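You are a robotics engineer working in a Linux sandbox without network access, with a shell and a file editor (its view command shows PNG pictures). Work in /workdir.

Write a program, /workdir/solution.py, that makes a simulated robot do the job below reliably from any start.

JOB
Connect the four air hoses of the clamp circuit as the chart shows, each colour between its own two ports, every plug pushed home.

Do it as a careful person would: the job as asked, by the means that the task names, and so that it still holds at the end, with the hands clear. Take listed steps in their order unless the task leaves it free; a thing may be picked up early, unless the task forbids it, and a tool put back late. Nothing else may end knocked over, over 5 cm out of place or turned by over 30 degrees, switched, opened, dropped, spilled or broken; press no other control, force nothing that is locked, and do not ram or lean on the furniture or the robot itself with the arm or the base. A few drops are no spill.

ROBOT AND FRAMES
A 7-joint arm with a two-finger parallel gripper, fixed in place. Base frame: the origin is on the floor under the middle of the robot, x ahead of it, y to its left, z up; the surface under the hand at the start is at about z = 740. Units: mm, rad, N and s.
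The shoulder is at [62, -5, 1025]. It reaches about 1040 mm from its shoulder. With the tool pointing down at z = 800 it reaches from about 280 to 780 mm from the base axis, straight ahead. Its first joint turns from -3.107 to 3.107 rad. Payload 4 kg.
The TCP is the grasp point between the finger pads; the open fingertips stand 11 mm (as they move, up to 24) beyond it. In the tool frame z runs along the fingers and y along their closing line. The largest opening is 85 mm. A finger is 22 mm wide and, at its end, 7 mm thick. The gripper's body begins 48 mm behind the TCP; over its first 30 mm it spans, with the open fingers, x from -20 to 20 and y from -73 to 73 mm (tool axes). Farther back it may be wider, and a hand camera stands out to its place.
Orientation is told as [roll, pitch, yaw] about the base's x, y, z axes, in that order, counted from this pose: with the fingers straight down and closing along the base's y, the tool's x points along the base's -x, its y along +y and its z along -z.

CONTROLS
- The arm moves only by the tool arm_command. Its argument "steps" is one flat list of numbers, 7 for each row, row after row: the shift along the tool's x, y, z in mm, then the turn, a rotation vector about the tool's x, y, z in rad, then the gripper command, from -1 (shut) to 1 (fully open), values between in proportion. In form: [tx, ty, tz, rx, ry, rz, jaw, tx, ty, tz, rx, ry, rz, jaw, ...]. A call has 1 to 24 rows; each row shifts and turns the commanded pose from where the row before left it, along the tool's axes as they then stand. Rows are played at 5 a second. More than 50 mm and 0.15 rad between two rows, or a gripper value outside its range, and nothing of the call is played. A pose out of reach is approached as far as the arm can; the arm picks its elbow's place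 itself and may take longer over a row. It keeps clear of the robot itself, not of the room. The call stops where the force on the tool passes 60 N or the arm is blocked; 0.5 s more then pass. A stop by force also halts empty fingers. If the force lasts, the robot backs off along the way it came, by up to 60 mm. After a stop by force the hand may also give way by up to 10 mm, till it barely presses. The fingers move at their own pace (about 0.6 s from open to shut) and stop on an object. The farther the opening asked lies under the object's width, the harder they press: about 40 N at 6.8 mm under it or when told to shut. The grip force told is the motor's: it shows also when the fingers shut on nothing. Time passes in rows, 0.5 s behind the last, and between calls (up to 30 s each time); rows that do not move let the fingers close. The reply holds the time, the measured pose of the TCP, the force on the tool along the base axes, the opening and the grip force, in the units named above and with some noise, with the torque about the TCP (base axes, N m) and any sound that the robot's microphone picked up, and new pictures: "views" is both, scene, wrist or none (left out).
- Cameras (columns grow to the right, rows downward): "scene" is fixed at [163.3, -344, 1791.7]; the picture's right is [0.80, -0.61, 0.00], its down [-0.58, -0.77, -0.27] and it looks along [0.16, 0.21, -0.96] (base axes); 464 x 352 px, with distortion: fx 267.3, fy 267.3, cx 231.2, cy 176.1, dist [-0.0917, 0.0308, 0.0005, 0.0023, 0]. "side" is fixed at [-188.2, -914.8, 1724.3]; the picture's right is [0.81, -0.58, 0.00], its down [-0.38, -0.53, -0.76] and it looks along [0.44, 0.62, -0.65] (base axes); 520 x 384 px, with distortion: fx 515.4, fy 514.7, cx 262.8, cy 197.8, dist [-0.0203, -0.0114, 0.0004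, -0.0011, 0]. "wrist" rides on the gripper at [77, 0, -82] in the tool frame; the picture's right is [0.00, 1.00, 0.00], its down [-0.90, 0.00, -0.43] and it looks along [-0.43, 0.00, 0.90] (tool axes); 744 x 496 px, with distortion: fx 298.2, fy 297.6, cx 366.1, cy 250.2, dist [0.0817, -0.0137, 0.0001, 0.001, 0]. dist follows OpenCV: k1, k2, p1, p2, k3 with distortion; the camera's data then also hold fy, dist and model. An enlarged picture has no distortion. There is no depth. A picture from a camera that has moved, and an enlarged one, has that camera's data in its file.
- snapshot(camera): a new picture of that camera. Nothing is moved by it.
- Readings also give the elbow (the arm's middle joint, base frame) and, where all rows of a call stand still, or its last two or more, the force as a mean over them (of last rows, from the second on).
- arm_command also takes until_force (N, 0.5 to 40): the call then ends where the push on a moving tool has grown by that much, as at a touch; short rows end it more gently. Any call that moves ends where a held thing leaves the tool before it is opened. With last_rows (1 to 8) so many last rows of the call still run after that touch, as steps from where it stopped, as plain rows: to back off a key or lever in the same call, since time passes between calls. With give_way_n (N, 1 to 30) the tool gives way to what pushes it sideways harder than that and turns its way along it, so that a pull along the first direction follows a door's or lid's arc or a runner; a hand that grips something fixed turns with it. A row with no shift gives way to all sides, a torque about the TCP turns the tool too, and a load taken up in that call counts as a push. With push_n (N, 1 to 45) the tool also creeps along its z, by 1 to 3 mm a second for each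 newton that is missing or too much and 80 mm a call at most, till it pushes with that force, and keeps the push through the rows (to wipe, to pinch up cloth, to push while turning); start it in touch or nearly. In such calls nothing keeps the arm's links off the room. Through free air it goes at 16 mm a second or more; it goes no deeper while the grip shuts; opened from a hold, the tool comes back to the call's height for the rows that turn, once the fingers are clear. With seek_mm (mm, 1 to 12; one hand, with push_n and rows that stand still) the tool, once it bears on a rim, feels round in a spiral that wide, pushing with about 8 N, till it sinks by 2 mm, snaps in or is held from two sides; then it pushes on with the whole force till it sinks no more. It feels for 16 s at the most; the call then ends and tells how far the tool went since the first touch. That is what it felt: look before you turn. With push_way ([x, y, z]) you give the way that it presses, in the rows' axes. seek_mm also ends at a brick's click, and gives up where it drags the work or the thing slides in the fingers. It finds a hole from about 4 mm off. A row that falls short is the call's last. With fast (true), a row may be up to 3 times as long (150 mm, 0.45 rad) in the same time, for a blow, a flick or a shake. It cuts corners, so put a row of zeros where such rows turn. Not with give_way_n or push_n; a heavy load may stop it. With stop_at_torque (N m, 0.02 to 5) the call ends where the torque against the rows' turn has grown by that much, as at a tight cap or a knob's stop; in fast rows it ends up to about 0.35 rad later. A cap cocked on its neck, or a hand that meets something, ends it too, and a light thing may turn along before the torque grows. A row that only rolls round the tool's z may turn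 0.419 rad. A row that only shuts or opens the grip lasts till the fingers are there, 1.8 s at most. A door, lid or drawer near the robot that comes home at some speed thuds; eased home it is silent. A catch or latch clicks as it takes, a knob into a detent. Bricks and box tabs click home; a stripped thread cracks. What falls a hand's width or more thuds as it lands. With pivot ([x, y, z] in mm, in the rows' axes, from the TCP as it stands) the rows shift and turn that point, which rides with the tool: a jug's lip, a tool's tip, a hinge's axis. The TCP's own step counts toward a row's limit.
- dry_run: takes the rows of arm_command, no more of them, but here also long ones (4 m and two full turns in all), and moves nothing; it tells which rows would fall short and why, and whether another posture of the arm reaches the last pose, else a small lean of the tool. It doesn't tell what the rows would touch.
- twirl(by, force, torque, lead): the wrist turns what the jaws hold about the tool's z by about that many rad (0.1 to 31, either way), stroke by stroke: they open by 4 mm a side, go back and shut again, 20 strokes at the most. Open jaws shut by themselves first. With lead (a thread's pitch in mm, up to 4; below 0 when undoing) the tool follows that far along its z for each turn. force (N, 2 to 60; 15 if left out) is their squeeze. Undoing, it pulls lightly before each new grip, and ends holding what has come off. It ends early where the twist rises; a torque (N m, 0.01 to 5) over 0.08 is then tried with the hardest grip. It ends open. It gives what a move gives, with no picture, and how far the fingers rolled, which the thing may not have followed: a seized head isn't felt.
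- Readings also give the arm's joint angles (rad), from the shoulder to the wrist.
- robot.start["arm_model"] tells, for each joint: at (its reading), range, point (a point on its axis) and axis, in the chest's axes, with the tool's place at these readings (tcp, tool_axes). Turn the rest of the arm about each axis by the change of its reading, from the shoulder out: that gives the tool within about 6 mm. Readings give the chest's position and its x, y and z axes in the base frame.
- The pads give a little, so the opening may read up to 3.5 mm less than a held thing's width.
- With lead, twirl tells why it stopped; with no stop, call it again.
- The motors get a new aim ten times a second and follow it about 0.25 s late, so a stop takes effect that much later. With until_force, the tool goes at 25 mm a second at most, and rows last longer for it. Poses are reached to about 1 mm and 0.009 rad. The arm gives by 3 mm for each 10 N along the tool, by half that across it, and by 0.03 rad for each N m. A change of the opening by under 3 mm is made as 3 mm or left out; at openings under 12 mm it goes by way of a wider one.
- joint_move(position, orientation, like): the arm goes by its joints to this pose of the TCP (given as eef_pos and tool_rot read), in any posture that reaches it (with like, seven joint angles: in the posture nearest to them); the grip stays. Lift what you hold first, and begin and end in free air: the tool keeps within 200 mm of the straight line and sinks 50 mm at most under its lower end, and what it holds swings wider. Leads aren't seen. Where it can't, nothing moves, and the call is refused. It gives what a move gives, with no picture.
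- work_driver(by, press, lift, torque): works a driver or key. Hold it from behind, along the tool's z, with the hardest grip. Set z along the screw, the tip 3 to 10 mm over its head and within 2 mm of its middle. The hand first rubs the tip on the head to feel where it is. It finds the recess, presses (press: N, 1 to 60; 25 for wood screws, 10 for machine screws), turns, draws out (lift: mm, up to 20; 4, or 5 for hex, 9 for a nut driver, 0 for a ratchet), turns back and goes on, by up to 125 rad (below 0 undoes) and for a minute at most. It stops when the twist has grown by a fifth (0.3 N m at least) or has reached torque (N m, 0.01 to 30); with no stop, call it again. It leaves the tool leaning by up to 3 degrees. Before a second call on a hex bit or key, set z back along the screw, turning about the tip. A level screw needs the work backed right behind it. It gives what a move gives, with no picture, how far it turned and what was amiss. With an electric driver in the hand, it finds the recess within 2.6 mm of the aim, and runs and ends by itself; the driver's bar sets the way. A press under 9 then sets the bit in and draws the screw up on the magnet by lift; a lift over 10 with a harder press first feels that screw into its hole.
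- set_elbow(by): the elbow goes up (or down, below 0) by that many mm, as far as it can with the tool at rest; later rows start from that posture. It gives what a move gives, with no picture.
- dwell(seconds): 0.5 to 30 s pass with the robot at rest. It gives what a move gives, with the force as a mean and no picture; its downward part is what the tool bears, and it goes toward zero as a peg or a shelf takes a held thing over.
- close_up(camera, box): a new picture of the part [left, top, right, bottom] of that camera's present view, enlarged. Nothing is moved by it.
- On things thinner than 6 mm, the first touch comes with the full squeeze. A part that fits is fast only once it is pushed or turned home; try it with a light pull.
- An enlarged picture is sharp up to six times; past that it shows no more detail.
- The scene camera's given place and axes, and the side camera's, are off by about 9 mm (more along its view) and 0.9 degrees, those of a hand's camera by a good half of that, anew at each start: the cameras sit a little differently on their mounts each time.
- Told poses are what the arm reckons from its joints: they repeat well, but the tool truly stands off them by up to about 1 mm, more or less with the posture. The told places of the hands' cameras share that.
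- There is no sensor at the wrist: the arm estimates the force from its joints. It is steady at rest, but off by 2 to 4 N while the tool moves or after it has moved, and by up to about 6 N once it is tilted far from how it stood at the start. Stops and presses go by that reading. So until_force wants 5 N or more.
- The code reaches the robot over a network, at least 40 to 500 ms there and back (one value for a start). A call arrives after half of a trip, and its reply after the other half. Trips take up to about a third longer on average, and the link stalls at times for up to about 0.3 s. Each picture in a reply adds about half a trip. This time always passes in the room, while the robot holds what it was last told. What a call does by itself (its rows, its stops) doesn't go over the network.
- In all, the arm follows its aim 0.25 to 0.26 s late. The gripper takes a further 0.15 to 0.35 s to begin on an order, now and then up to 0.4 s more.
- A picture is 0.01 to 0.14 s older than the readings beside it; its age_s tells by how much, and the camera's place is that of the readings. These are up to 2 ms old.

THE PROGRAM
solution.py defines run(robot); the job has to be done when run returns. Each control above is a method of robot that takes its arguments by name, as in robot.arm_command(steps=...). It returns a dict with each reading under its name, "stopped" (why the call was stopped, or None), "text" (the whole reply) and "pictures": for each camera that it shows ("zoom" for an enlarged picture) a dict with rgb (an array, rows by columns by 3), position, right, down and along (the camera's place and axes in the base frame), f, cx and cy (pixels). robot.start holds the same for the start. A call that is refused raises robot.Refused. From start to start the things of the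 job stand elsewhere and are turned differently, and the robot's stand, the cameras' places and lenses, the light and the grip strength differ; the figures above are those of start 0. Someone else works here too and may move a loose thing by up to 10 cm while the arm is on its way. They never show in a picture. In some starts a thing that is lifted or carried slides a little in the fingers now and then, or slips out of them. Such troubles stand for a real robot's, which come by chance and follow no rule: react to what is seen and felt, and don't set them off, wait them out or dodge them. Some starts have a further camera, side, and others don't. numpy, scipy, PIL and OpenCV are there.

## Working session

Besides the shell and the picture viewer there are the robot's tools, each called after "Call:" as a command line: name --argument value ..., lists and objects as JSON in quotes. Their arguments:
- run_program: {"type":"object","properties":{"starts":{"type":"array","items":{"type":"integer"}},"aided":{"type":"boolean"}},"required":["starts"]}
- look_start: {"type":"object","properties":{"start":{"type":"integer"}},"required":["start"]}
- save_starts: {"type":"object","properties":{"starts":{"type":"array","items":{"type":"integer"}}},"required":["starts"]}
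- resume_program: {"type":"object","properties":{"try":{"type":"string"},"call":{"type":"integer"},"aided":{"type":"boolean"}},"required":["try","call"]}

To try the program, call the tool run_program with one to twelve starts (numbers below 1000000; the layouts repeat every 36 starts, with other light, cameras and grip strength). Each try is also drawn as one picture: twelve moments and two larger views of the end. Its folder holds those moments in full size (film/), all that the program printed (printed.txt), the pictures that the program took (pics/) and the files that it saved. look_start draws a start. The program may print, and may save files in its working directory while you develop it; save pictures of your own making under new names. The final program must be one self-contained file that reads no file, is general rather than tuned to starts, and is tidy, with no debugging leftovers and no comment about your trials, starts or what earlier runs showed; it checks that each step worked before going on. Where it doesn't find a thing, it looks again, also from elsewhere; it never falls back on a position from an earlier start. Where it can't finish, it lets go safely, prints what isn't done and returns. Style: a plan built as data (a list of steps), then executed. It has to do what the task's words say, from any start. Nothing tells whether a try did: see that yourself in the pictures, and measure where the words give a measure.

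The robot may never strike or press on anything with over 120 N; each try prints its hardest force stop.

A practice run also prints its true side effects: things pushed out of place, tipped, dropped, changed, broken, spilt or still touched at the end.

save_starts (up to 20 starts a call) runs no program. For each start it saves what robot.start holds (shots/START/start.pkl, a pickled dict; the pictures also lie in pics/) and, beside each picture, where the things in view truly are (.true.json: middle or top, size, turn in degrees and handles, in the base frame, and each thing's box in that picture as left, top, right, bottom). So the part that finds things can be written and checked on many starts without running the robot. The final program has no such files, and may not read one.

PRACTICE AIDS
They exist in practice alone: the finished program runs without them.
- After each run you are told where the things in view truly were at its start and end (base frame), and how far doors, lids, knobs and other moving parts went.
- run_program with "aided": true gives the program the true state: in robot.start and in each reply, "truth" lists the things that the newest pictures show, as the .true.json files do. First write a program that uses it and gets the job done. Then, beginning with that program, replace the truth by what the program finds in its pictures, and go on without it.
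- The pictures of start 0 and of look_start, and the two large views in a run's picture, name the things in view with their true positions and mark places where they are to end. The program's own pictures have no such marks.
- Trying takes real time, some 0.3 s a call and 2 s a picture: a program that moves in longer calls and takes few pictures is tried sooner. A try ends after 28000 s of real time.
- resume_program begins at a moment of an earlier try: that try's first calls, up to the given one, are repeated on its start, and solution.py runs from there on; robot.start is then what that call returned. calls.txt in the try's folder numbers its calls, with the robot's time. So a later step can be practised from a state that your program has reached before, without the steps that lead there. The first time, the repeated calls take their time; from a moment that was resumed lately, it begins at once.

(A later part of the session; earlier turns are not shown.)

View /workdir/v/a.png

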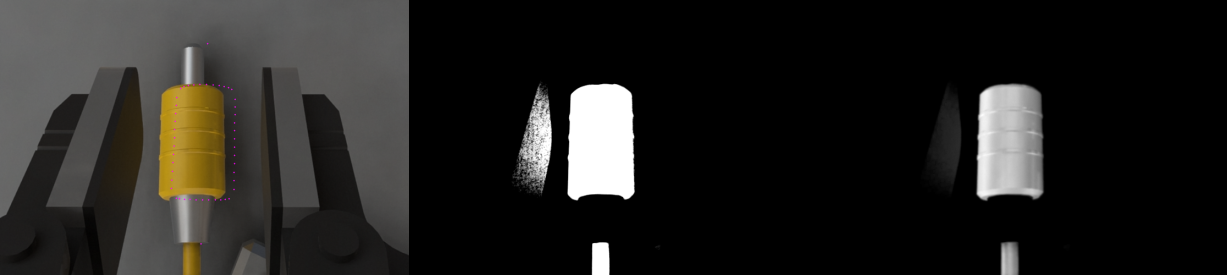

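```bash
cd /workdir && ls && wc -l src/*.py && cat build.sh && cat src/a_base.py
```

```text
build.sh
cal0.pkl
core.py
dv.py
ed.py
exp_head.py
g2.py
g3.py
geo1.py
k1.py
k2.py
lib.py
lm.py
mont.py
pics
runs
shots
show.sh
solution.py
src
src_v1
start0
t1.py
t10.py
t11.py
t12.py
t13.py
t14.py
t15.py
t16.py
t2.py
t3.py
t4.py
t5.py
t6.py
t7.py
t8.py
t9.py
v
  266 src/a_base.py
  120 src/b_board.py
  284 src/c_plugs.py
  131 src/d_room.py
  108 src/dev.py
  100 src/e_arm.py
  349 src/f_plan.py
  371 src/g_job.py
   22 src/x1.py
   38 src/x_survey.py
 1789 total
#!/bin/bash
# build.sh [dev]
cd /workdir
cat src/a_base.py src/b_board.py src/c_plugs.py src/d_room.py src/e_arm.py src/f_plan.py src/g_job.py > core.py
cp core.py solution.py
if [ -n "$1" ]; then cat src/$1.py >> solution.py; fi
python3 -c "import solution"
"""Connect the four air hoses of the clamp circuit.

The hand camera finds the board and is calibrated on its ports. Each plug is then found in two
or more pictures, taken with a leaning hand, stood upright over its port and pushed home.
Units: mm, rad, N. Poses are 4 x 4 matrices in the base frame unless said otherwise.
"""
import collections
import copy
import functools
import itertools

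import cv2
import numpy as np
from scipy import ndimage
from scipy.optimize import least_squares
from scipy.spatial.transform import Rotation

# ------------------------------------------------------------------ the parts
# Board frame: origin on the bench under port P, x towards the chart, y to the left, z up.
PORTS = {"AIR": (12, 120), "P": (0, 0), "A": (64, 26), "B": (64, -26),
         "IN": (0, -110), "OUT": (0, -165), "PUSH": (84, -100), "PULL": (84, -195)}
PORT_HEIGHT = 58.0
BENCH_Z = 740.0                       # first guess; measured from the ports
BENCH = ((-175, 490), (-700, 505))
SUPPLY = ((-23, 91), (87, 151), (0, 46))
BRASS_PARTS = [((x - 11, x + 11), (y - 11, y + 11), (44, PORT_HEIGHT)) for x, y in PORTS.values()] + [
    ((-43, -24), (28, 40), (24, 37)), ((-43, -24), (-40, -28), (24, 37)),       # silencers
    ((-9, 7), (-210, -186), (24, 40))]                                          # throttle screw
BLOCKS = BRASS_PARTS + [
    SUPPLY,
    ((-46, 130), (-278, 180), (0, 13)),                                         # plate
    ((43, 86), (99, 143), (44, 58)),                                            # gauge
    ((-26, 87), (-53, 53), (0, 46)), ((86, 120), (-25, 25), (0, 50)),           # valve, its button
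    ((-25, 23), (-189, -82), (0, 46)),                                          # throttle
    ((51, 103), (-211, -81), (0, 46)), ((72, 96), (-254, -210), (18, 42)),      # cylinder, its rod
    ((485, 560), (-700, 505), (0, 90))]                                         # back rail
CHART_FOOT, CHART_TOP, CHART_SPAN = (240, 0), (385, 280), (-262, 162)

# A plug, along its axis from the middle of the coloured sleeve.
SLEEVE_RADIUS, SLEEVE_HALF, STEM_END, FERRULE_END = 7.5, 13.0, 26.0, -23.0
SHOULDER_RADIUS, FERRULE_RADIUS, STEM_LENGTH = 6.7, 5.0, STEM_END - SLEEVE_HALF
HOSE_RADIUS, HOSE_LENGTH = 2.5, 290.0
HUES = {"red": 2.5, "yellow": 44.5, "green": 135.0, "blue": 219.5}

UP = np.array([0.0, 0.0, 1.0])
TOOL_DOWN = np.diag([-1.0, 1.0, -1.0])


class Trouble(Exception):
    """A step did not work; the message says how."""


# ------------------------------------------------------------------ geometry
def unit(v):
    v = np.asarray(v, float)
    return v / np.maximum(np.linalg.norm(v, axis=-1, keepdims=True), 1e-12)


def heading(angle):
    return np.array([np.cos(angle), np.sin(angle), 0.0])


def bearing(vector):
    return np.arctan2(vector[1], vector[0])


def wrap(angle):
    return (angle + np.pi) % (2 * np.pi) - np.pi


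def turn(vector):
    return Rotation.from_rotvec(vector).as_matrix()


def turn_of(matrix):
    return Rotation.from_matrix(matrix).as_rotvec()


def pose(axes=np.eye(3), place=(0, 0, 0)):
    T = np.eye(4)
    T[:3, :3], T[:3, 3] = axes, place
    return T


def inverse(T):
    return pose(T[:3, :3].T, -T[:3, :3].T @ T[:3, 3])


def carried(T, points):
    return np.asarray(points, float) @ T[:3, :3].T + T[:3, 3]


def shifted(T, by):
    return pose(T[:3, :3], T[:3, 3] + by)


def across(axis, hint=UP):
    """The unit vector square to the axis that is nearest to the hint."""
    rest = hint - axis * (hint @ axis)
    return unit(rest) if np.linalg.norm(rest) > 1e-6 else across(axis, np.roll(hint, 1))


def between(A, B, shares):
    """Poses on the straight way from A to B."""
    shares = np.asarray(shares, float)[:, None]
    T = np.tile(np.eye(4), (len(shares), 1, 1))
    T[:, :3, :3] = A[:3, :3] @ turn(shares * turn_of(A[:3, :3].T @ B[:3, :3]))
    T[:, :3, 3] = A[:3, 3] + shares * (B[:3, 3] - A[:3, 3])
    return T


def gap(A, B):
    """Distance and angle between two poses."""
    return np.linalg.norm(B[:3, 3] - A[:3, 3]), np.linalg.norm(turn_of(A[:3, :3].T @ B[:3, :3]))


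def cut_up(way, stride, angle):
    """A list of poses, cut into steps of at most this stride and angle (the first left out)."""
    steps = []
    for A, B in zip(way, way[1:]):
        far, turned = gap(A, B)
        n = max(1, int(np.ceil(max(far / stride, turned / angle))))
        steps.extend(between(A, B, np.arange(1, n + 1) / n))
    return np.array(steps)


def tool_pose(reading):
    return pose(Rotation.from_euler("xyz", reading["tool_rot"]).as_matrix() @ TOOL_DOWN,
                reading["eef_pos"])


class Kinematics:
    """The arm's joints, for many postures at once."""

    def __init__(self, start):
        model = start["arm_model"]
        chest = pose(np.array(start["chest axes"], float).T, start["chest position"])
        self.at = np.array(model["at"])
        self.low, self.high = np.array(model["range"]).T
        self.points = carried(chest, model["point"])
        self.axes = unit(np.array(model["axis"]) @ chest[:3, :3].T)
        self.tool = chest @ pose(turn(turn_of(np.array(model["tool_axes"]).T)), model["tcp"])
        self.cross = np.cross(np.eye(3), self.axes[:, None, :])

    def forward(self, q):
        """Tool poses, joint places and joint axes."""
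        R, t = np.tile(np.eye(3), (len(q), 1, 1)), np.zeros((len(q), 3))
        places, axes = np.empty((2, len(q), 7, 3))
        for i, K in enumerate(self.cross):
            places[:, i], axes[:, i] = R @ self.points[i] + t, R @ self.axes[i]
            d = (q[:, i] - self.at[i])[:, None, None]
            R = R @ (np.eye(3) + np.sin(d) * K + (1 - np.cos(d)) * (K @ K))
            t = places[:, i] - R @ self.points[i]
        T = np.tile(np.eye(4), (len(q), 1, 1))
        T[:, :3, :3], T[:, :3, 3] = R @ self.tool[:3, :3], R @ self.tool[:3, 3] + t
        return T, places, axes

    def _step(self, q, goal, swivel=None):
        T, places, axes = self.forward(q)
        error = np.hstack([(goal[:, :3, 3] - T[:, :3, 3]) / 300,
                           turn_of(goal[:, :3, :3] @ T[:, :3, :3].transpose(0, 2, 1))])
        Jt = np.concatenate([np.cross(axes, T[:, None, :3, 3] - places) / 300, axes], axis=2)
        if swivel is not None:
            Jt[:, 2] = 0
        J = Jt.transpose(0, 2, 1)
        dq = (Jt @ np.linalg.solve(J @ Jt + 2e-4 * np.eye(6), error[..., None]))[..., 0]
        dq *= np.minimum(1, 0.5 / np.abs(dq).max(axis=1, keepdims=True).clip(1e-9))
        return q + dq, np.linalg.norm(error, axis=1)

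    def margin(self, q):
        """How far the postures are from the joints' ends, a stretched elbow or wrist and the robot's back."""
        ends = np.minimum(q - self.low, self.high - q).min(axis=-1)
        return np.min([ends, q[..., 3] - 0.25, q[..., 5] - 0.2, 2.5 - np.abs(q[..., 0])], axis=0)

    def solve(self, goals, swivel):
        """Elbow-up postures with the third joint at swivel, and their margins (below 0: none)."""
        wrist = goals[:, :3, 3] - 310 * goals[:, :3, 2] - self.points[0]
        q = np.tile([0.0, 0.7, 0.0, 1.4, 0.0, 1.0, 0.0], (len(goals), 1))
        q[:, 0], q[:, 2] = np.arctan2(wrist[:, 1], wrist[:, 0]), swivel
        T = self.forward(q)[0]
        q[:, 6] = -np.arctan2(np.sum(goals[:, :3, 0] * T[:, :3, 1], axis=1),
                              np.sum(goals[:, :3, 0] * T[:, :3, 0], axis=1))
        for _ in range(22):
            q, error = self._step(q, goals, swivel)
        q = wrap(q)
        return q, np.where((error < 2e-3) & (q[:, 1] > -0.5), self.margin(q), -1.0)

    def follow(self, q, ways):
        """Postures along ways (n, steps, 4, 4) as rows would move the arm, and their margins."""
        trail, margin = [], self.margin(q)
        for goal in ways.transpose(1, 0, 2, 3):
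            before = q
            for _ in range(3):
                q, error = self._step(q, goal)
            jerky = (error > 5e-3) | (np.abs(q - before).max(axis=1) > 0.7)
            margin = np.minimum(margin, np.where(jerky, -1.0, self.margin(q)))
            trail.append(q)
        return np.stack(trail, axis=1), margin


# ------------------------------------------------------------------ pictures
class View:
    """One picture with its camera; fix is the camera's true pose in its told frame."""

    def __init__(self, picture, fix=np.eye(4)):
        self.rgb = np.asarray(picture["rgb"], np.float32)
        axes = np.stack([picture["right"], picture["down"], picture["along"]], axis=1)
        self.told = pose(turn(turn_of(axes)), picture["position"])
        self.camera = self.told @ fix
        self.f = np.array([picture["f"], picture.get("fy", picture["f"])])
        self.middle = np.array([picture["cx"], picture["cy"]])
        self.dist = np.array(picture.get("dist", np.zeros(5)), float)
        self.size = np.array(self.rgb.shape[1::-1])

    @property
    def eye(self):
        return self.camera[:3, 3]

    def depth(self, points):
        return (np.asarray(points) - self.eye) @ self.camera[:3, 2]

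    def pixels(self, points, camera=None):
        local = carried(inverse(self.camera if camera is None else camera), points)
        x, y = np.moveaxis(local[..., :2] / local[..., 2:].clip(1.0), -1, 0).clip(-2, 2)
        k1, k2, p1, p2, k3 = self.dist
        r2 = x * x + y * y
        bend = 1 + r2 * (k1 + r2 * (k2 + r2 * k3))
        return np.stack([x * bend + 2 * p1 * x * y + p2 * (r2 + 2 * x * x),
                         y * bend + p1 * (r2 + 2 * y * y) + 2 * p2 * x * y], -1) * self.f + self.middle

    def rays(self, pixels):
        if not len(pixels):
            return np.zeros((0, 3))
        K = np.array([[self.f[0], 0, self.middle[0]], [0, self.f[1], self.middle[1]], [0, 0, 1]])
        flat = cv2.undistortPoints(np.asarray(pixels, float).reshape(-1, 1, 2), K, self.dist)[:, 0]
        return unit(np.c_[flat, np.ones(len(flat))] @ self.camera[:3, :3].T)

    def at_height(self, pixels, z):
        rays = self.rays(pixels)
        return self.eye + rays * ((z - self.eye[2]) / rays[:, 2])[:, None]

    def shows(self, pixels, rim=2):
        return np.all((pixels >= rim) & (pixels <= self.size - 1 - rim), axis=-1)


def sample(image, pixels):
    """The image's values at these pixels, interpolated; 0 outside."""
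    flat = np.asarray(pixels, np.float32).reshape(-1, 2)
    grid = np.pad(flat, ((0, -len(flat) % 512), (0, 0))).reshape(-1, 512, 2)
    values = cv2.remap(image, grid, None, cv2.INTER_LINEAR)
    return values.reshape(-1, *image.shape[2:])[:len(flat)].reshape(*np.shape(pixels)[:-1], *image.shape[2:])


def balanced(rgb):
    """The picture without its colour cast, judged by its grey parts."""
    few = rgb[::4, ::4].reshape(-1, 3)
    few = few[(few.min(axis=1) > 25) & (few.max(axis=1) < 245)]
    gain = np.ones(3, np.float32)
    for spread in (0.3, 0.15):
        even = few * gain
        grey = few[np.ptp(even, axis=1) < spread * even.max(axis=1)]
        if len(grey) > 100:
            gain = np.median(grey.mean(axis=1, keepdims=True) / grey, axis=0)
    return rgb * gain.astype(np.float32)
```

```bash
cd /workdir && cat src/b_board.py src/c_plugs.py
```

```text
# ------------------------------------------------------------------ finding the board
def brass(view):
    """How brass-coloured each pixel is, from 0 to 1."""
    r, g, b = cv2.split(balanced(view.rgb))
    return ((np.minimum(r, 1.3 * g) - b) / (r + 20) / 0.45).clip(0, 1).astype(np.float32)


def ring_response(flat, grain):
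    """Where a level map with this many mm a pixel shows a brass ring round a bore."""
    span = np.arange(-int(17 / grain), int(17 / grain) + 1) * grain
    x, y = np.meshgrid(span, span)
    radius = np.hypot(x, y)

    def mean(zone):
        return cv2.filter2D(flat, -1, (zone / zone.sum()).astype(np.float32))

    ring = (radius > 4.8) & (radius < 8.0)
    weakest = np.min([mean(ring & (side > 0)) for side in (x, -x, y, -y)], axis=0)
    return weakest - mean(radius < 3.2), mean((radius > 14) & (radius < 17))


def level_grid(middle, half, grain):
    span = np.arange(-half, half + grain / 2, grain)
    x, y = np.meshgrid(span, span)
    return np.stack([x, y, 0 * x], axis=-1) + middle


def ring_places(view, z):
    """Places at height z where the picture shows something like a port."""
    grid = level_grid(np.r_[view.eye[:2], z], 520, 1.0)
    bore, around = ring_response(sample(brass(view), view.pixels(grid)), 1.0)
    score = bore - 0.5 * around
    peaks = (score == ndimage.maximum_filter(score, 15)) & (score > 0.12)
    return grid[peaks][np.argsort(-score[peaks])[:40], :2]


def match_board(places):
    """The board's pose that puts most ports on these places, and how many those are."""
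    model = np.array([complex(*xy) for xy in PORTS.values()])
    seen = places[:, 0] + 1j * places[:, 1]
    best = (0, 0, None)
    for i, j in itertools.combinations(range(len(model)), 2):
        factors = (seen[None] - seen[:, None]) / (model[j] - model[i])
        for k, m in zip(*np.nonzero(np.abs(np.abs(factors) - 1) < 0.12)):
            off = np.abs((seen[k] + factors[k, m] * (model - model[i]))[:, None] - seen)
            hit = off.min(axis=1) < 6
            found = (hit.sum(), -off.min(axis=1)[hit].sum(), (model[hit], seen[off.argmin(axis=1)[hit]]))
            best = max(best, found, key=lambda f: f[:2])
    if best[0] < 2:
        return None, 0
    return board_pose(*best[2], BENCH_Z), best[0]


def board_pose(model, seen, z):
    """The level pose that takes model points to seen ones (both complex)."""
    angle = np.angle(np.sum((seen - seen.mean()) * np.conj(model - model.mean())))
    origin = seen.mean() - np.exp(1j * angle) * model.mean()
    return pose(turn(angle * UP), [origin.real, origin.imag, z])


def bore_pixel(view, tint, port, within):
    """The pixel of the bore's middle within so many mm of this port, or None."""
    grain = 0.25
    grid = level_grid(port, within + 10, grain)
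    pixels = view.pixels(grid)
    if not view.shows(view.pixels(level_grid(port, 8, 8))).all() or unit(view.eye - port)[2] < 0.3:
        return None
    flat = sample(tint, pixels)
    score = ring_response(flat, grain)[0] * (np.linalg.norm(grid - port, axis=-1) <= within)
    if score.max() < 0.3:
        return None
    middle = grid[np.unravel_index(score.argmax(), score.shape)]
    for _ in range(3):
        radius = np.linalg.norm(grid - middle, axis=-1)
        rim, bore = np.median(flat[(radius > 5) & (radius < 7.5)]), np.median(flat[radius < 2.5])
        weight = ((0.75 * rim + 0.25 * bore - flat) / (0.5 * (rim - bore) + 1e-6)).clip(0, 1) * (radius < 6)
        if not 25 < weight.sum() * grain ** 2 < 85:
            return None
        middle = np.tensordot(weight, grid, 2) / weight.sum()
    return view.pixels(middle)


def calibrate(views, board):
    """The hand camera's error, the board's pose and the ports' places from several views."""
    names = list(PORTS)
    model = np.array([(*PORTS[name], PORT_HEIGHT) for name in names], float)
    tints = [brass(view) for view in views]

    def unpack(x):
        placed = board @ pose(turn(x[9] * UP), x[6:9])
        return pose(turn(x[3:6]), x[:3]), placed, carried(placed, model + x[10:].reshape(-1, 3))

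    x = np.zeros(10 + model.size)
    for within in (20, 8, 3):
        fix, _, ports = unpack(x)
        sightings = []
        for view, tint in zip(views, tints):
            view.camera = view.told @ fix
            found = [(i, bore_pixel(view, tint, port, within)) for i, port in enumerate(ports)]
            found = [(i, pixel) for i, pixel in found if pixel is not None]
            if found:
                sightings.append((view, [i for i, _ in found], np.array([pixel for _, pixel in found])))
        if len(sightings) < 3:
            return None

        def misses(x):
            fix, _, ports = unpack(x)
            return np.concatenate([(view.pixels(ports[which], view.told @ fix) - pixels).ravel()
                                   for view, which, pixels in sightings]
                                  + [x[:3] / 25, x[3:6] / 0.04, x[10:] / 2])

        fit = least_squares(misses, x, loss="soft_l1", f_scale=0.4, x_scale="jac")
        x = fit.x
    errors = np.abs(fit.fun[:-6 - model.size])
    if len(errors) < 44 or np.median(errors) > 0.5:
        return None
    fix, placed, ports = unpack(x)
    return fix, placed, dict(zip(names, ports))


# ------------------------------------------------------------------ finding plugs and hoses
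class Plug:
    """The middle of a plug's sleeve and the axis towards its stem."""

    def __init__(self, middle, axis):
        self.middle, self.axis = np.array(middle, float), unit(axis)

    def at(self, along):
        return self.middle + np.multiply.outer(along, self.axis)

    def moved(self, T):
        return Plug(carried(T, self.middle), T[:3, :3] @ self.axis)

    def off(self, other):
        return (np.linalg.norm(self.middle - other.middle),
                np.arccos(np.clip(self.axis @ other.axis, -1, 1)))


def corners(box):
    return np.array(list(itertools.product(*box)), float)


def ramp(values, low, high):
    return ((values - low) / (high - low)).clip(0, 1)


class Tint:
    """One hose colour in one view: share (0 to 1) says where it is, strength marks its edges."""

    def __init__(self, view, colour, board):
        self.view = view
        rgb = balanced(view.rgb)
        hue, saturation, value = cv2.split(cv2.cvtColor(cv2.GaussianBlur(rgb, (0, 0), 0.6), cv2.COLOR_RGB2HSV))
        off = (hue - HUES[colour] + 180) % 360 - 180
        if colour == "yellow":
            share = ramp(off, -8, -4) * ramp(off, 22, 14) * ramp(saturation, 0.35, 0.6)
            alike, strict = BRASS_PARTS, ramp(off + 25 * (saturation - 0.72), -3.5, -0.5)
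        else:
            share = ramp(np.abs(off), 22, 12) * ramp(saturation, 0.25, 0.5)
            alike, strict = [SUPPLY] * (colour == "blue"), ramp(off + 25 * (saturation - 0.66), -3.5, -0.5)
        doubtful = np.zeros(hue.shape, np.uint8)
        for box in alike:
            points = carried(board, corners(box))
            if view.depth(points).max() > 10:
                cv2.fillConvexPoly(doubtful, cv2.convexHull(view.pixels(points).round().astype(np.int32)), 1)
        doubtful = cv2.dilate(doubtful, np.ones((5, 5), np.uint8)) > 0
        gate = np.where(doubtful, strict, 1) * ramp(value, 14, 30)
        self.share = (share * gate).astype(np.float32)
        pure = cv2.cvtColor(np.float32([[[HUES[colour], 1, 1]]]), cv2.COLOR_HSV2RGB)[0, 0]
        near = cv2.dilate(self.share, np.ones((5, 5), np.uint8))
        self.strength = ((rgb @ unit(pure - pure.mean())).clip(0) * np.where(doubtful, strict, near)).astype(np.float32)

    def ridge(self):
        """Pixels along the middle of the coloured lines."""
        thickness = cv2.distanceTransform((self.share > 0.5).astype(np.uint8), cv2.DIST_L2, cv2.DIST_MASK_PRECISE)
        rows, columns = np.nonzero((thickness >= cv2.dilate(thickness, np.ones((3, 3))) - 0.5) & (thickness > 0))
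        return np.c_[columns, rows][::1 + len(rows) // 1500]

    def blobs(self, z):
        """The middles of patches that are as thick as a sleeve at about this height."""
        view = self.view
        solid = cv2.morphologyEx((self.share > 0.5).astype(np.uint8), cv2.MORPH_CLOSE, np.ones((2, 2), np.uint8))
        solid = np.roll(solid, (-1, -1), axis=(0, 1))
        thickness = cv2.distanceTransform(solid, cv2.DIST_L2, cv2.DIST_MASK_PRECISE)
        rows, columns = np.nonzero(thickness > 1.5)
        depth = view.depth(view.at_height(np.c_[columns, rows], z))
        core = np.zeros(solid.shape, bool)
        core[rows, columns] = (depth > 0) & (thickness[rows, columns] * depth / view.f[0] > 4.2)
        labels, count = ndimage.label(ndimage.binary_dilation(core, iterations=2))
        return np.array(ndimage.center_of_mass(core, labels, range(1, count + 1))).reshape(-1, 2)[:, ::-1]


def outline(plug, eye):
    """Points on the sleeve's outline as seen from the eye, and points a little outside them."""
    to_eye = eye - plug.middle
    height = to_eye @ plug.axis
    front = across(plug.axis, unit(to_eye))
    side = np.cross(plug.axis, front)
    edge = np.arccos(min(1.0, SLEEVE_RADIUS / max(to_eye @ front, 1e-6)))
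    points, outwards = [], []
    for sign in (1, -1):
        spoke = np.cos(edge) * front + sign * np.sin(edge) * side
        points.append(plug.at(np.linspace(-11, 11, 12)) + SLEEVE_RADIUS * spoke)
        outwards.append(np.tile(spoke, (12, 1)))
        angles = np.linspace(-1.15, 1.15, 11)[:, None] + np.pi * (sign * height > SLEEVE_HALF)
        spokes = np.cos(angles) * front + np.sin(angles) * side
        rim = plug.at(sign * (SLEEVE_HALF - 0.15)) + (SLEEVE_RADIUS - 0.45) * spokes
        normal = unit(np.cross(np.cross(plug.axis, spokes), rim - eye))
        points.append(rim)
        outwards.append(normal * np.sign(np.sum(normal * (rim - plug.middle), axis=1))[:, None])
    return np.concatenate(points), np.concatenate(outwards)


def end_arcs(plug, eye):
    """Points where the colour ends at the front and the back of a gripped sleeve, and their outward directions."""
    front = across(plug.axis, unit(eye - plug.middle))
    side = np.cross(plug.axis, front)

    def arc(along, radius, half):
        y = np.linspace(-half, half, 9)[:, None]
        return plug.at(along) + y * side + np.sqrt(radius ** 2 - y * y) * front

    from_behind = (eye - plug.middle) @ plug.axis < -SLEEVE_HALF
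    back = arc(-SLEEVE_HALF, FERRULE_RADIUS if from_behind else SHOULDER_RADIUS, 3.0)
    return np.r_[arc(SLEEVE_HALF, SHOULDER_RADIUS, 4.5), back], np.repeat([plug.axis, -plug.axis], 9, axis=0)


def edges_near(plug, tint, reach, shape=outline):
    """The outline's points, their outward normals, the colour's edge beside each, and which have one."""
    view = tint.view
    points, outwards = shape(plug, view.eye)
    pixels = view.pixels(points)
    normals = unit(view.pixels(points + outwards) - pixels)
    scale = view.f[0] / max(view.depth(plug.middle), 20.0)
    width = max(1.0, 0.2 * scale)
    steps = np.arange(-max(reach * scale, 2.0), max(reach * scale, 2.0) + 0.1, width / 4)
    line = pixels[:, None] + steps[:, None] * normals[:, None]
    inner, outer = (sample(tint.strength, line + s * width * normals[:, None]) for s in (-1, 1))
    inside, outside = (sample(tint.share, line + s * 2 * width * normals[:, None]) for s in (-1, 1))
    drop = (inner - outer).clip(0) * (inside > 0.5) * (outside < 0.6)
    weight = (drop - 0.7 * drop.max(axis=1, keepdims=True)).clip(0)
    weight *= np.abs(steps - steps[drop.argmax(axis=1)][:, None]) < 1.5 * width
    offset = weight @ steps / weight.sum(axis=1).clip(1e-6)
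    found = (drop.max(axis=1) > 3) & view.shows(pixels)
    return points, normals, pixels + offset[:, None] * normals, found, np.abs(offset) / scale


def agreement(plug, tint):
    """The share of the sleeve's outline that lies on the colour's edges."""
    *_, found, off = edges_near(plug, tint, 1.5)
    return np.mean(found & (off < 0.8))


def fit_sleeve(plug, tints, reaches=(4, 2.5, 1.5, 1)):
    """The plug moved onto the colour's edges, and the share of its outline that lies on them."""
    for reach in reaches:
        seen = [(tint.view, *edges_near(plug, tint, reach)[:4]) for tint in tints]
        if sum(found.sum() for *_, found in seen) < 8:
            return plug, 0.0
        first = across(plug.axis)
        tilts = np.stack([first, np.cross(plug.axis, first)])

        def change(x, plug=plug, tilts=tilts):
            R = turn(x[3:] @ tilts / 13)
            return pose(R, plug.middle + x[:3] - R @ plug.middle)

        def misses(x, plug=plug, seen=seen):
            T = change(x)
            parts = [np.sum((view.pixels(carried(T, points[found])) - edge[found]) * normals[found], axis=1)
                     * view.depth(plug.middle) / view.f[0] for view, points, normals, edge, found in seen]
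            return np.concatenate(parts + [x * 0.02])

        plug = plug.moved(change(least_squares(misses, np.zeros(5), loss="cauchy", f_scale=0.15 * reach,
                                               diff_step=1e-4, max_nfev=12).x))
    return plug, np.mean(sorted(agreement(plug, tint) for tint in tints)[-2:])


def best_axis(middle, tints):
    """The direction in which a sleeve about this middle best matches the coloured patches."""
    k = np.arange(300) + 0.5
    z = k / len(k)
    axes = np.c_[np.sqrt(1 - z * z) * np.cos(2.4 * k), np.sqrt(1 - z * z) * np.sin(2.4 * k), z]
    score = np.zeros(len(axes))
    for tint in tints:
        sight = unit(middle - tint.view.eye)
        plane = np.stack([across(sight), np.cross(sight, across(sight))])
        offsets = level_grid(np.zeros(3), 16, 1.0).reshape(-1, 3)[:, :2] @ plane
        cosine = np.abs(axes @ sight)[:, None]
        side = unit(np.cross(axes, sight))
        room = SLEEVE_RADIUS ** 2 - (side @ offsets.T) ** 2
        length = SLEEVE_HALF * np.sqrt(1 - cosine ** 2) + cosine * np.sqrt(room.clip(0))
        inside = (room > 0) & (np.abs(np.cross(side, sight) @ offsets.T) < length)
        score += inside @ (sample(tint.share, tint.view.pixels(middle + offsets)) - 0.5)
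    return axes[score.argmax()]


def hose_behind(plug, tints):
    """How much more hose shows behind the plug than before it, from -1 to 1."""
    along = np.linspace(26, 36, 6)
    votes = []
    for tint in tints:
        side = unit(np.cross(plug.axis, tint.view.eye - plug.middle))
        spread = np.multiply.outer(np.outer(1 + 0.25 * (along - 26), np.linspace(-1, 1, 7)), side)
        ends = [tint.view.pixels(plug.at(sign * along)[:, None] + spread) for sign in (-1, 1)]
        behind, before = (sample(tint.share, end).max(axis=1).mean() for end in ends)
        votes.append(behind - before)
    return np.mean(votes)


def crossing(eyes, rays):
    """The point nearest to these rays and how far it is from them."""
    squares = np.eye(3) - rays[:, :, None] * rays[:, None, :]
    point = np.linalg.solve(squares.sum(axis=0) + 1e-9 * np.eye(3), np.einsum("nij,nj->i", squares, eyes))
    return point, np.linalg.norm(np.einsum("nij,nj->ni", squares, point - eyes), axis=1).max()


def find_plugs(tints, board):
    """The plugs of one colour that at least two views agree on, best first."""
    bench = board[2, 3]
    rays = [tint.view.rays(tint.blobs(bench + 10)) for tint in tints]
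    guesses = []
    for i, j in itertools.combinations(range(len(tints)), 2):
        for a, b in itertools.product(rays[i], rays[j]):
            point, miss = crossing(np.array([tints[i].view.eye, tints[j].view.eye]), np.array([a, b]))
            x, y, z = carried(inverse(board), point)
            on_chart = x > CHART_FOOT[0] and CHART_SPAN[0] < y < CHART_SPAN[1]
            if miss < 4 and a @ b < 0.985 and -2 < z < 150 and not on_chart:
                guesses.append((miss, point))
    plugs, tried = [], []
    for _, point in sorted(guesses, key=lambda guess: guess[0])[:24]:
        if any(np.linalg.norm(point - other) < 4 for other in tried):
            continue
        tried.append(point)
        plug, quality = fit_sleeve(Plug(point, best_axis(point, tints)), tints)
        behind = hose_behind(plug, tints)
        if quality > 0.5 and plug.middle[2] > bench + 4:
            plug = Plug(plug.middle, plug.axis * (1 if behind >= 0 else -1))
            plug.quality, plug.sureness = quality, abs(behind)
            plugs.append(plug)
    kept = []
    for plug in sorted(plugs, key=lambda plug: -plug.quality):
        if all(plug.off(other)[0] > 13 for other in kept):
            kept.append(plug)
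    return kept


def thinned(points):
    """One of the points for each cube of 4 mm."""
    return points[np.unique(np.round(points / 4), axis=0, return_index=True)[1]]


def hose_points(tints, board):
    """Points that show the colour in all of the views."""
    shares = [(tint.view, cv2.GaussianBlur(tint.share, (0, 0), 1.5)) for tint in tints]
    clouds = [np.zeros((0, 3))]
    for tint in tints:
        if len(pixels := tint.ridge()):
            low, high = (tint.view.at_height(pixels, board[2, 3] + z) for z in (-5, 165))
            points = np.linspace(low, high, 170, axis=1)
            votes = np.min([sample(share, view.pixels(points)) for view, share in shares], axis=0)
            votes = ndimage.gaussian_filter1d(votes, 2, axis=1, mode="constant") * np.linspace(1, 0.9, 170)
            clouds.append(points[np.arange(len(points)), votes.argmax(axis=1)][votes.max(axis=1) > 0.35])
    return thinned(np.concatenate(clouds))


def stretches(cloud):
    """The middles and directions of the places where the points lie in a line."""
    found = []
    for point in cloud:
        near = cloud[np.linalg.norm(cloud - point, axis=1) < 14]
        middle = near.mean(axis=0)
        if len(near) > 4 and all(np.linalg.norm(middle - other) > 12 for other, _ in found):
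            _, spread, axes = np.linalg.svd(near - middle)
            if spread[1] < 0.25 * spread[0]:
                found.append((middle, axes[0]))
    return found


def measure_held(held, tool, tint):
    """The gripped plug in the tool frame from the ends of its sleeve, or None if they are not seen."""
    view = tint.view
    inward = np.cross([0, 1, 0], held.axis)
    spread = np.array([3.0, 1.5, 0.045])          # how far it may have slid along and across, and turned

    def slid(x):
        return Plug(held.middle + x[0] * held.axis + x[1] * inward, held.axis + x[2] * inward)

    x = np.zeros(3)
    for reach in (9, 2):
        _, normals, edges, found, _ = edges_near(slid(x).moved(tool), tint, reach, end_arcs)
        found = found.reshape(2, -1)
        if found.sum(axis=1).min() < 4:
            return None

        def misses(x):
            points = end_arcs(slid(x).moved(tool), view.eye)[0]
            off = np.sum((view.pixels(points) - edges) * normals, axis=1) * view.depth(points) / view.f[0]
            return np.r_[[np.median(arc[ok]) / 0.1 for arc, ok in zip(off.reshape(2, -1), found)], x / spread]

        fit = least_squares(misses, x, x_scale=spread)
        x = fit.x
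    return slid(x) if np.abs(fit.fun[:2]).max() < 6 else None
```

```bash
cd /workdir && cat src/d_room.py src/e_arm.py
```

```text
# ------------------------------------------------------------------ room for the hand
PAD_HALF = 11.0
HOLD_OPENING, GRIP_OPENING, WIDE_OPENING = 15.0, 25.0, 85.0


def fingertip(opening):
    """How far the fingertips stand beyond the TCP."""
    return 24.2 - 57.15 + np.sqrt(57.15 ** 2 - (opening / 2 - 5) ** 2)


def hand_boxes(opening):
    """The hand as boxes in the tool frame; the first four are the fingers."""
    half, tip = opening / 2, fingertip(opening)
    paired = [((-PAD_HALF, PAD_HALF), (half, half + 7.5), (tip - 36, tip)),
              ((-7, 7), (half + 7.5, half + 14), (tip - 36, tip - 6)),
              ((-15, 15), (half + 1, half + 35), (-30, tip - 36)),
              ((-19, 19), (9, 50 + 0.6 * half), (-48, -30))]
    boxes = [(x, tuple(sorted(sign * np.array(y))), z) for x, y, z in paired for sign in (1, -1)]
    return boxes + [((-20, 20), (-63 - 0.24 * half, 63 + 0.24 * half), (-78, -48)),
                    ((-20, 20), (-46, 46), (-97, -78)),
                    ((-38, 38), (-18, 18), (-270, -97)), ((-29, 29), (-29, 29), (-270, -97)),
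                    ((-18, 18), (-38, 38), (-270, -97)),
                    ((-54, -30), (-18, 18), (-122, -80)),
                    ((37, 70), (-6, 6), (-128, -103)), ((63, 101), (-18, 18), (-122, -82)),
                    ((35, 79), (-46, 46), (-168, -136))]


def skin(boxes, spacing):
    """Points all over the boxes' faces."""
    points = []
    for box in boxes:
        lines = [np.linspace(low, high, int(np.ceil((high - low) / spacing)) + 1) for low, high in box]
        grid = np.array(list(itertools.product(*lines)))
        points.append(grid[((grid == grid.min(axis=0)) | (grid == grid.max(axis=0))).any(axis=1)])
    return np.concatenate(points)


@functools.cache
def hand_skin(opening):
    boxes = hand_boxes(opening)
    return skin(boxes[:4], 6), skin(boxes[4:], 15)


def box_distance(points, box):
    low, high = np.array(box, float).T
    out = np.maximum(low - points, points - high)
    return np.linalg.norm(out.clip(0), axis=-1) + out.max(axis=-1).clip(None, 0)


def rod_distance(points, a, b):
    share = ((points - a) @ (b - a) / np.sum((b - a) ** 2)).clip(0, 1)
    return np.linalg.norm(points - a - share[..., None] * (b - a), axis=-1)


def brushing(cloud, poses, opening):
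    """For each tool pose, how many of these hose points the fingers and the rest of the hand meet."""
    cloud = cloud[box_distance(cloud, list(zip(poses[:, :3, 3].min(axis=0), poses[:, :3, 3].max(axis=0)))) < 190]
    local = np.einsum("nji,nkj->nki", poses[:, :3, :3], cloud - poses[:, None, :3, 3])
    local[..., 1] = np.abs(local[..., 1])
    fingers = ((-PAD_HALF, PAD_HALF), (8, opening / 2 + 8), (-12, fingertip(opening)))
    rest = np.min([box_distance(local, box) for box in hand_boxes(opening)[4:] if box[1][1] > 0], axis=0)
    return (box_distance(local, fingers) < 3).sum(axis=1), (rest < 2).sum(axis=1)


class Room:
    """What the hand has to keep clear of."""

    REACH = 40.0                          # distances are told up to this

    def __init__(self, board, ports, column):
        self.board, self.ports, self.column = board, ports, column
        self.bench = board[2, 3]
        self.seated = {}                  # port name -> colour
        self.loose = []                   # plugs lying about, other than the one wanted
        self.hoses = {colour: np.zeros((0, 3)) for colour in HUES}

    def cloud(self, but=None):
        """The points on all hoses but this one."""
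        return np.concatenate([points for colour, points in self.hoses.items() if colour != but])

    def home(self, port):
        """A plug as it stands when it is home in this port."""
        return Plug(self.ports[port] + SLEEVE_HALF * UP, -UP)

    def is_open(self, points, rim=-30):
        """Whether these places are on the bench, this far from its edges, and not hidden by the chart."""
        x, y, _ = np.moveaxis(carried(inverse(self.board), points), -1, 0)
        on_chart = (x > CHART_FOOT[0]) & (y > CHART_SPAN[0] - 40) & (y < CHART_SPAN[1] + 40)
        return (box_distance(np.stack([x, y], axis=-1), BENCH) < -rim) & ~on_chart

    def settled(self, plug, radius=SLEEVE_RADIUS):
        """The plug laid flat on the bench if it was measured nearly so."""
        if plug.middle[2] - self.bench - radius > 2 or abs(plug.axis[2]) > 0.17:
            return plug
        return Plug(np.r_[plug.middle[:2], self.bench + radius], plug.axis * [1, 1, 0])

    def distance(self, points, bench=True):
        """From each point to the nearest solid thing."""
        local = carried(inverse(self.board), points)
        nearest = np.minimum(self.REACH, local[..., 2]) if bench else np.full(local.shape[:-1], self.REACH)
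        slope = np.subtract(CHART_TOP, CHART_FOOT)
        along, out = unit(slope), unit([-slope[1], slope[0]])
        side = local[..., ::2] - CHART_FOOT
        on_chart = np.stack([side @ along, local[..., 1], side @ out], axis=-1)
        nearest = np.minimum(nearest, box_distance(on_chart, ((0, np.hypot(*slope)), CHART_SPAN, (-60, 0))))
        nearest = np.minimum(nearest, rod_distance(points, self.column * [1, 1, 0], self.column) - 75)
        low = local[..., 2] < 100 + self.REACH
        found, inside, outside = nearest[low], local[low], points[low]
        for box in BLOCKS:
            found = np.minimum(found, box_distance(inside, box))
        for plug in self.loose + [self.home(port) for port in self.seated]:
            found = np.minimum(found, rod_distance(outside, plug.at(-17), plug.at(19)) - SLEEVE_RADIUS)
        nearest[low] = found
        return nearest

    def clearance(self, poses, opening):
        """For each tool pose, how far the fingers (bench aside) and the rest are from solid things."""
        fingers, rest = (np.einsum("nij,kj->nki", poses[:, :3, :3], points) + poses[:, None, :3, 3]
                         for points in hand_skin(opening))
        under = fingers[..., 2].min(axis=1) < self.bench - 0.5
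        return np.where(under, -1, self.distance(fingers, False).min(axis=1)), self.distance(rest).min(axis=1)

    def arm_clearance(self, places):
        """How far forearm and wrist are from solid things, from the joints' places."""
        shares = np.linspace(0, 1, 5)[:, None]
        points = np.concatenate([places[:, None, a] + shares * (places[:, None, b] - places[:, None, a])
                                 for a, b in ((3, 5), (5, 6))], axis=1)
        around = 52 * np.concatenate([np.eye(3), -np.eye(3), unit(corners([(-1, 1)] * 3))])
        return self.distance(points[:, :, None] + around).min(axis=(1, 2))


# ------------------------------------------------------------------ moving and looking
SWIVELS = np.array([0.0, 0.45, -0.45, 0.9, -0.9])
SIGHT = unit([-0.2, 0.0, 1.0])            # tool frame: the middle of what the camera sees past the fingers


class Arm:
    """The robot's controls in terms of poses."""

    def __init__(self, robot):
        self.robot, self.reading = robot, robot.start
        self.joints = Kinematics(robot.start)
        self.opening = WIDE_OPENING
        self.fix = np.eye(4)
        first = View(robot.start["pictures"]["wrist"])
        self.mount, self.picture_size = inverse(self.tool) @ first.told, first.size
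        self.lens = robot.start["pictures"]["wrist"]

    @property
    def tool(self):
        return tool_pose(self.reading)

    @property
    def q(self):
        return np.array(self.reading["joint angles"], float)

    @property
    def force(self):
        return np.array(self.reading["contact_force"], float)

    def play(self, rows, **options):
        jaw = float(np.clip(2 * self.opening / WIDE_OPENING - 1, -1, 1))
        self.reading = self.robot.arm_command(steps=[float(x) for row in rows for x in (*row, jaw)], **options)
        return self.reading

    def grip(self, opening):
        self.opening = opening
        self.play(np.zeros((1, 6)))

    def heard(self, sound):
        return any(line.startswith("heard") and sound in line for line in self.reading["text"].splitlines())

    def row(self, shift):
        """The row for a shift that is given in the base frame."""
        return np.r_[shift @ self.tool[:3, :3], 0, 0, 0]

    def rows_to(self, poses):
        before = np.concatenate([self.tool[None], poses[:-1]])
        back = before[:, :3, :3].transpose(0, 2, 1)
        return np.hstack([np.einsum("nij,nj->ni", back, poses[:, :3, 3] - before[:, :3, 3]),
                          turn_of(back @ poses[:, :3, :3])])

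    def move(self, *way, stride=30.0, touch=None):
        """Through these poses by rows. Tells whether the tool got there; touch (N) ends it early."""
        options = {"until_force": touch} if touch else {}
        steps = cut_up([self.tool, *way], stride, min(0.141, stride / 200))
        for part in np.array_split(steps, -(-len(steps) // 20)):
            part = np.concatenate([cut_up([self.tool, part[0]], 48, 0.145), part[1:]])
            self.play([*self.rows_to(part), np.zeros(6)], **options)
            far, turned = gap(self.tool, part[-1])
            if self.reading["stopped"] or far > 6 or turned > 0.06:
                return False
        return True

    def swing(self, q):
        """To this posture by the joints; by rows along the same way if that is refused."""
        goal = self.joints.forward(q[None])[0][0]
        try:
            self.reading = self.robot.joint_move(
                position=goal[:3, 3].tolist(), like=q.tolist(),
                orientation=Rotation.from_matrix(goal[:3, :3] @ TOOL_DOWN).as_euler("xyz").tolist())
        except self.robot.Refused:
            return self.move(*self.joints.forward(np.linspace(self.q, q, 12)[1:])[0])
        return not self.reading["stopped"] and gap(self.tool, goal)[0] < 10

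    def look(self):
        return View(self.robot.snapshot(camera="wrist")["pictures"]["wrist"], self.fix)

    def look_closely(self, point, radius):
        """An enlarged picture of what lies within this radius of the point."""
        view = View(self.lens)
        view.camera = self.tool @ self.mount @ self.fix
        half = np.array([1.5, 1.0]) * max(42.0, radius * view.f[0] / view.depth(point))
        half = np.minimum(half, self.picture_size / 2)
        middle = view.pixels(point).clip(half, self.picture_size - half)
        box = [int(x) for x in (*(middle - half), *(middle + half))]
        return View(self.robot.close_up(camera="wrist", box=box)["pictures"]["zoom"], self.fix)

    def tool_in(self, view):
        """The tool's pose when this picture was taken."""
        return view.told @ inverse(self.mount)

    def sight_pose(self, target, direction, distance, roll):
        """The tool pose that looks at the target along this direction; roll is where the picture's top lies."""
        direction = unit(direction)
        top = across(direction, heading(roll))
        axes = (np.stack([top, np.cross(direction, top), direction], axis=1)
                @ np.stack([np.cross([0, 1, 0], SIGHT), [0, 1, 0], SIGHT]))
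        return pose(axes, target - distance * direction - axes @ self.mount[:3, 3])
```

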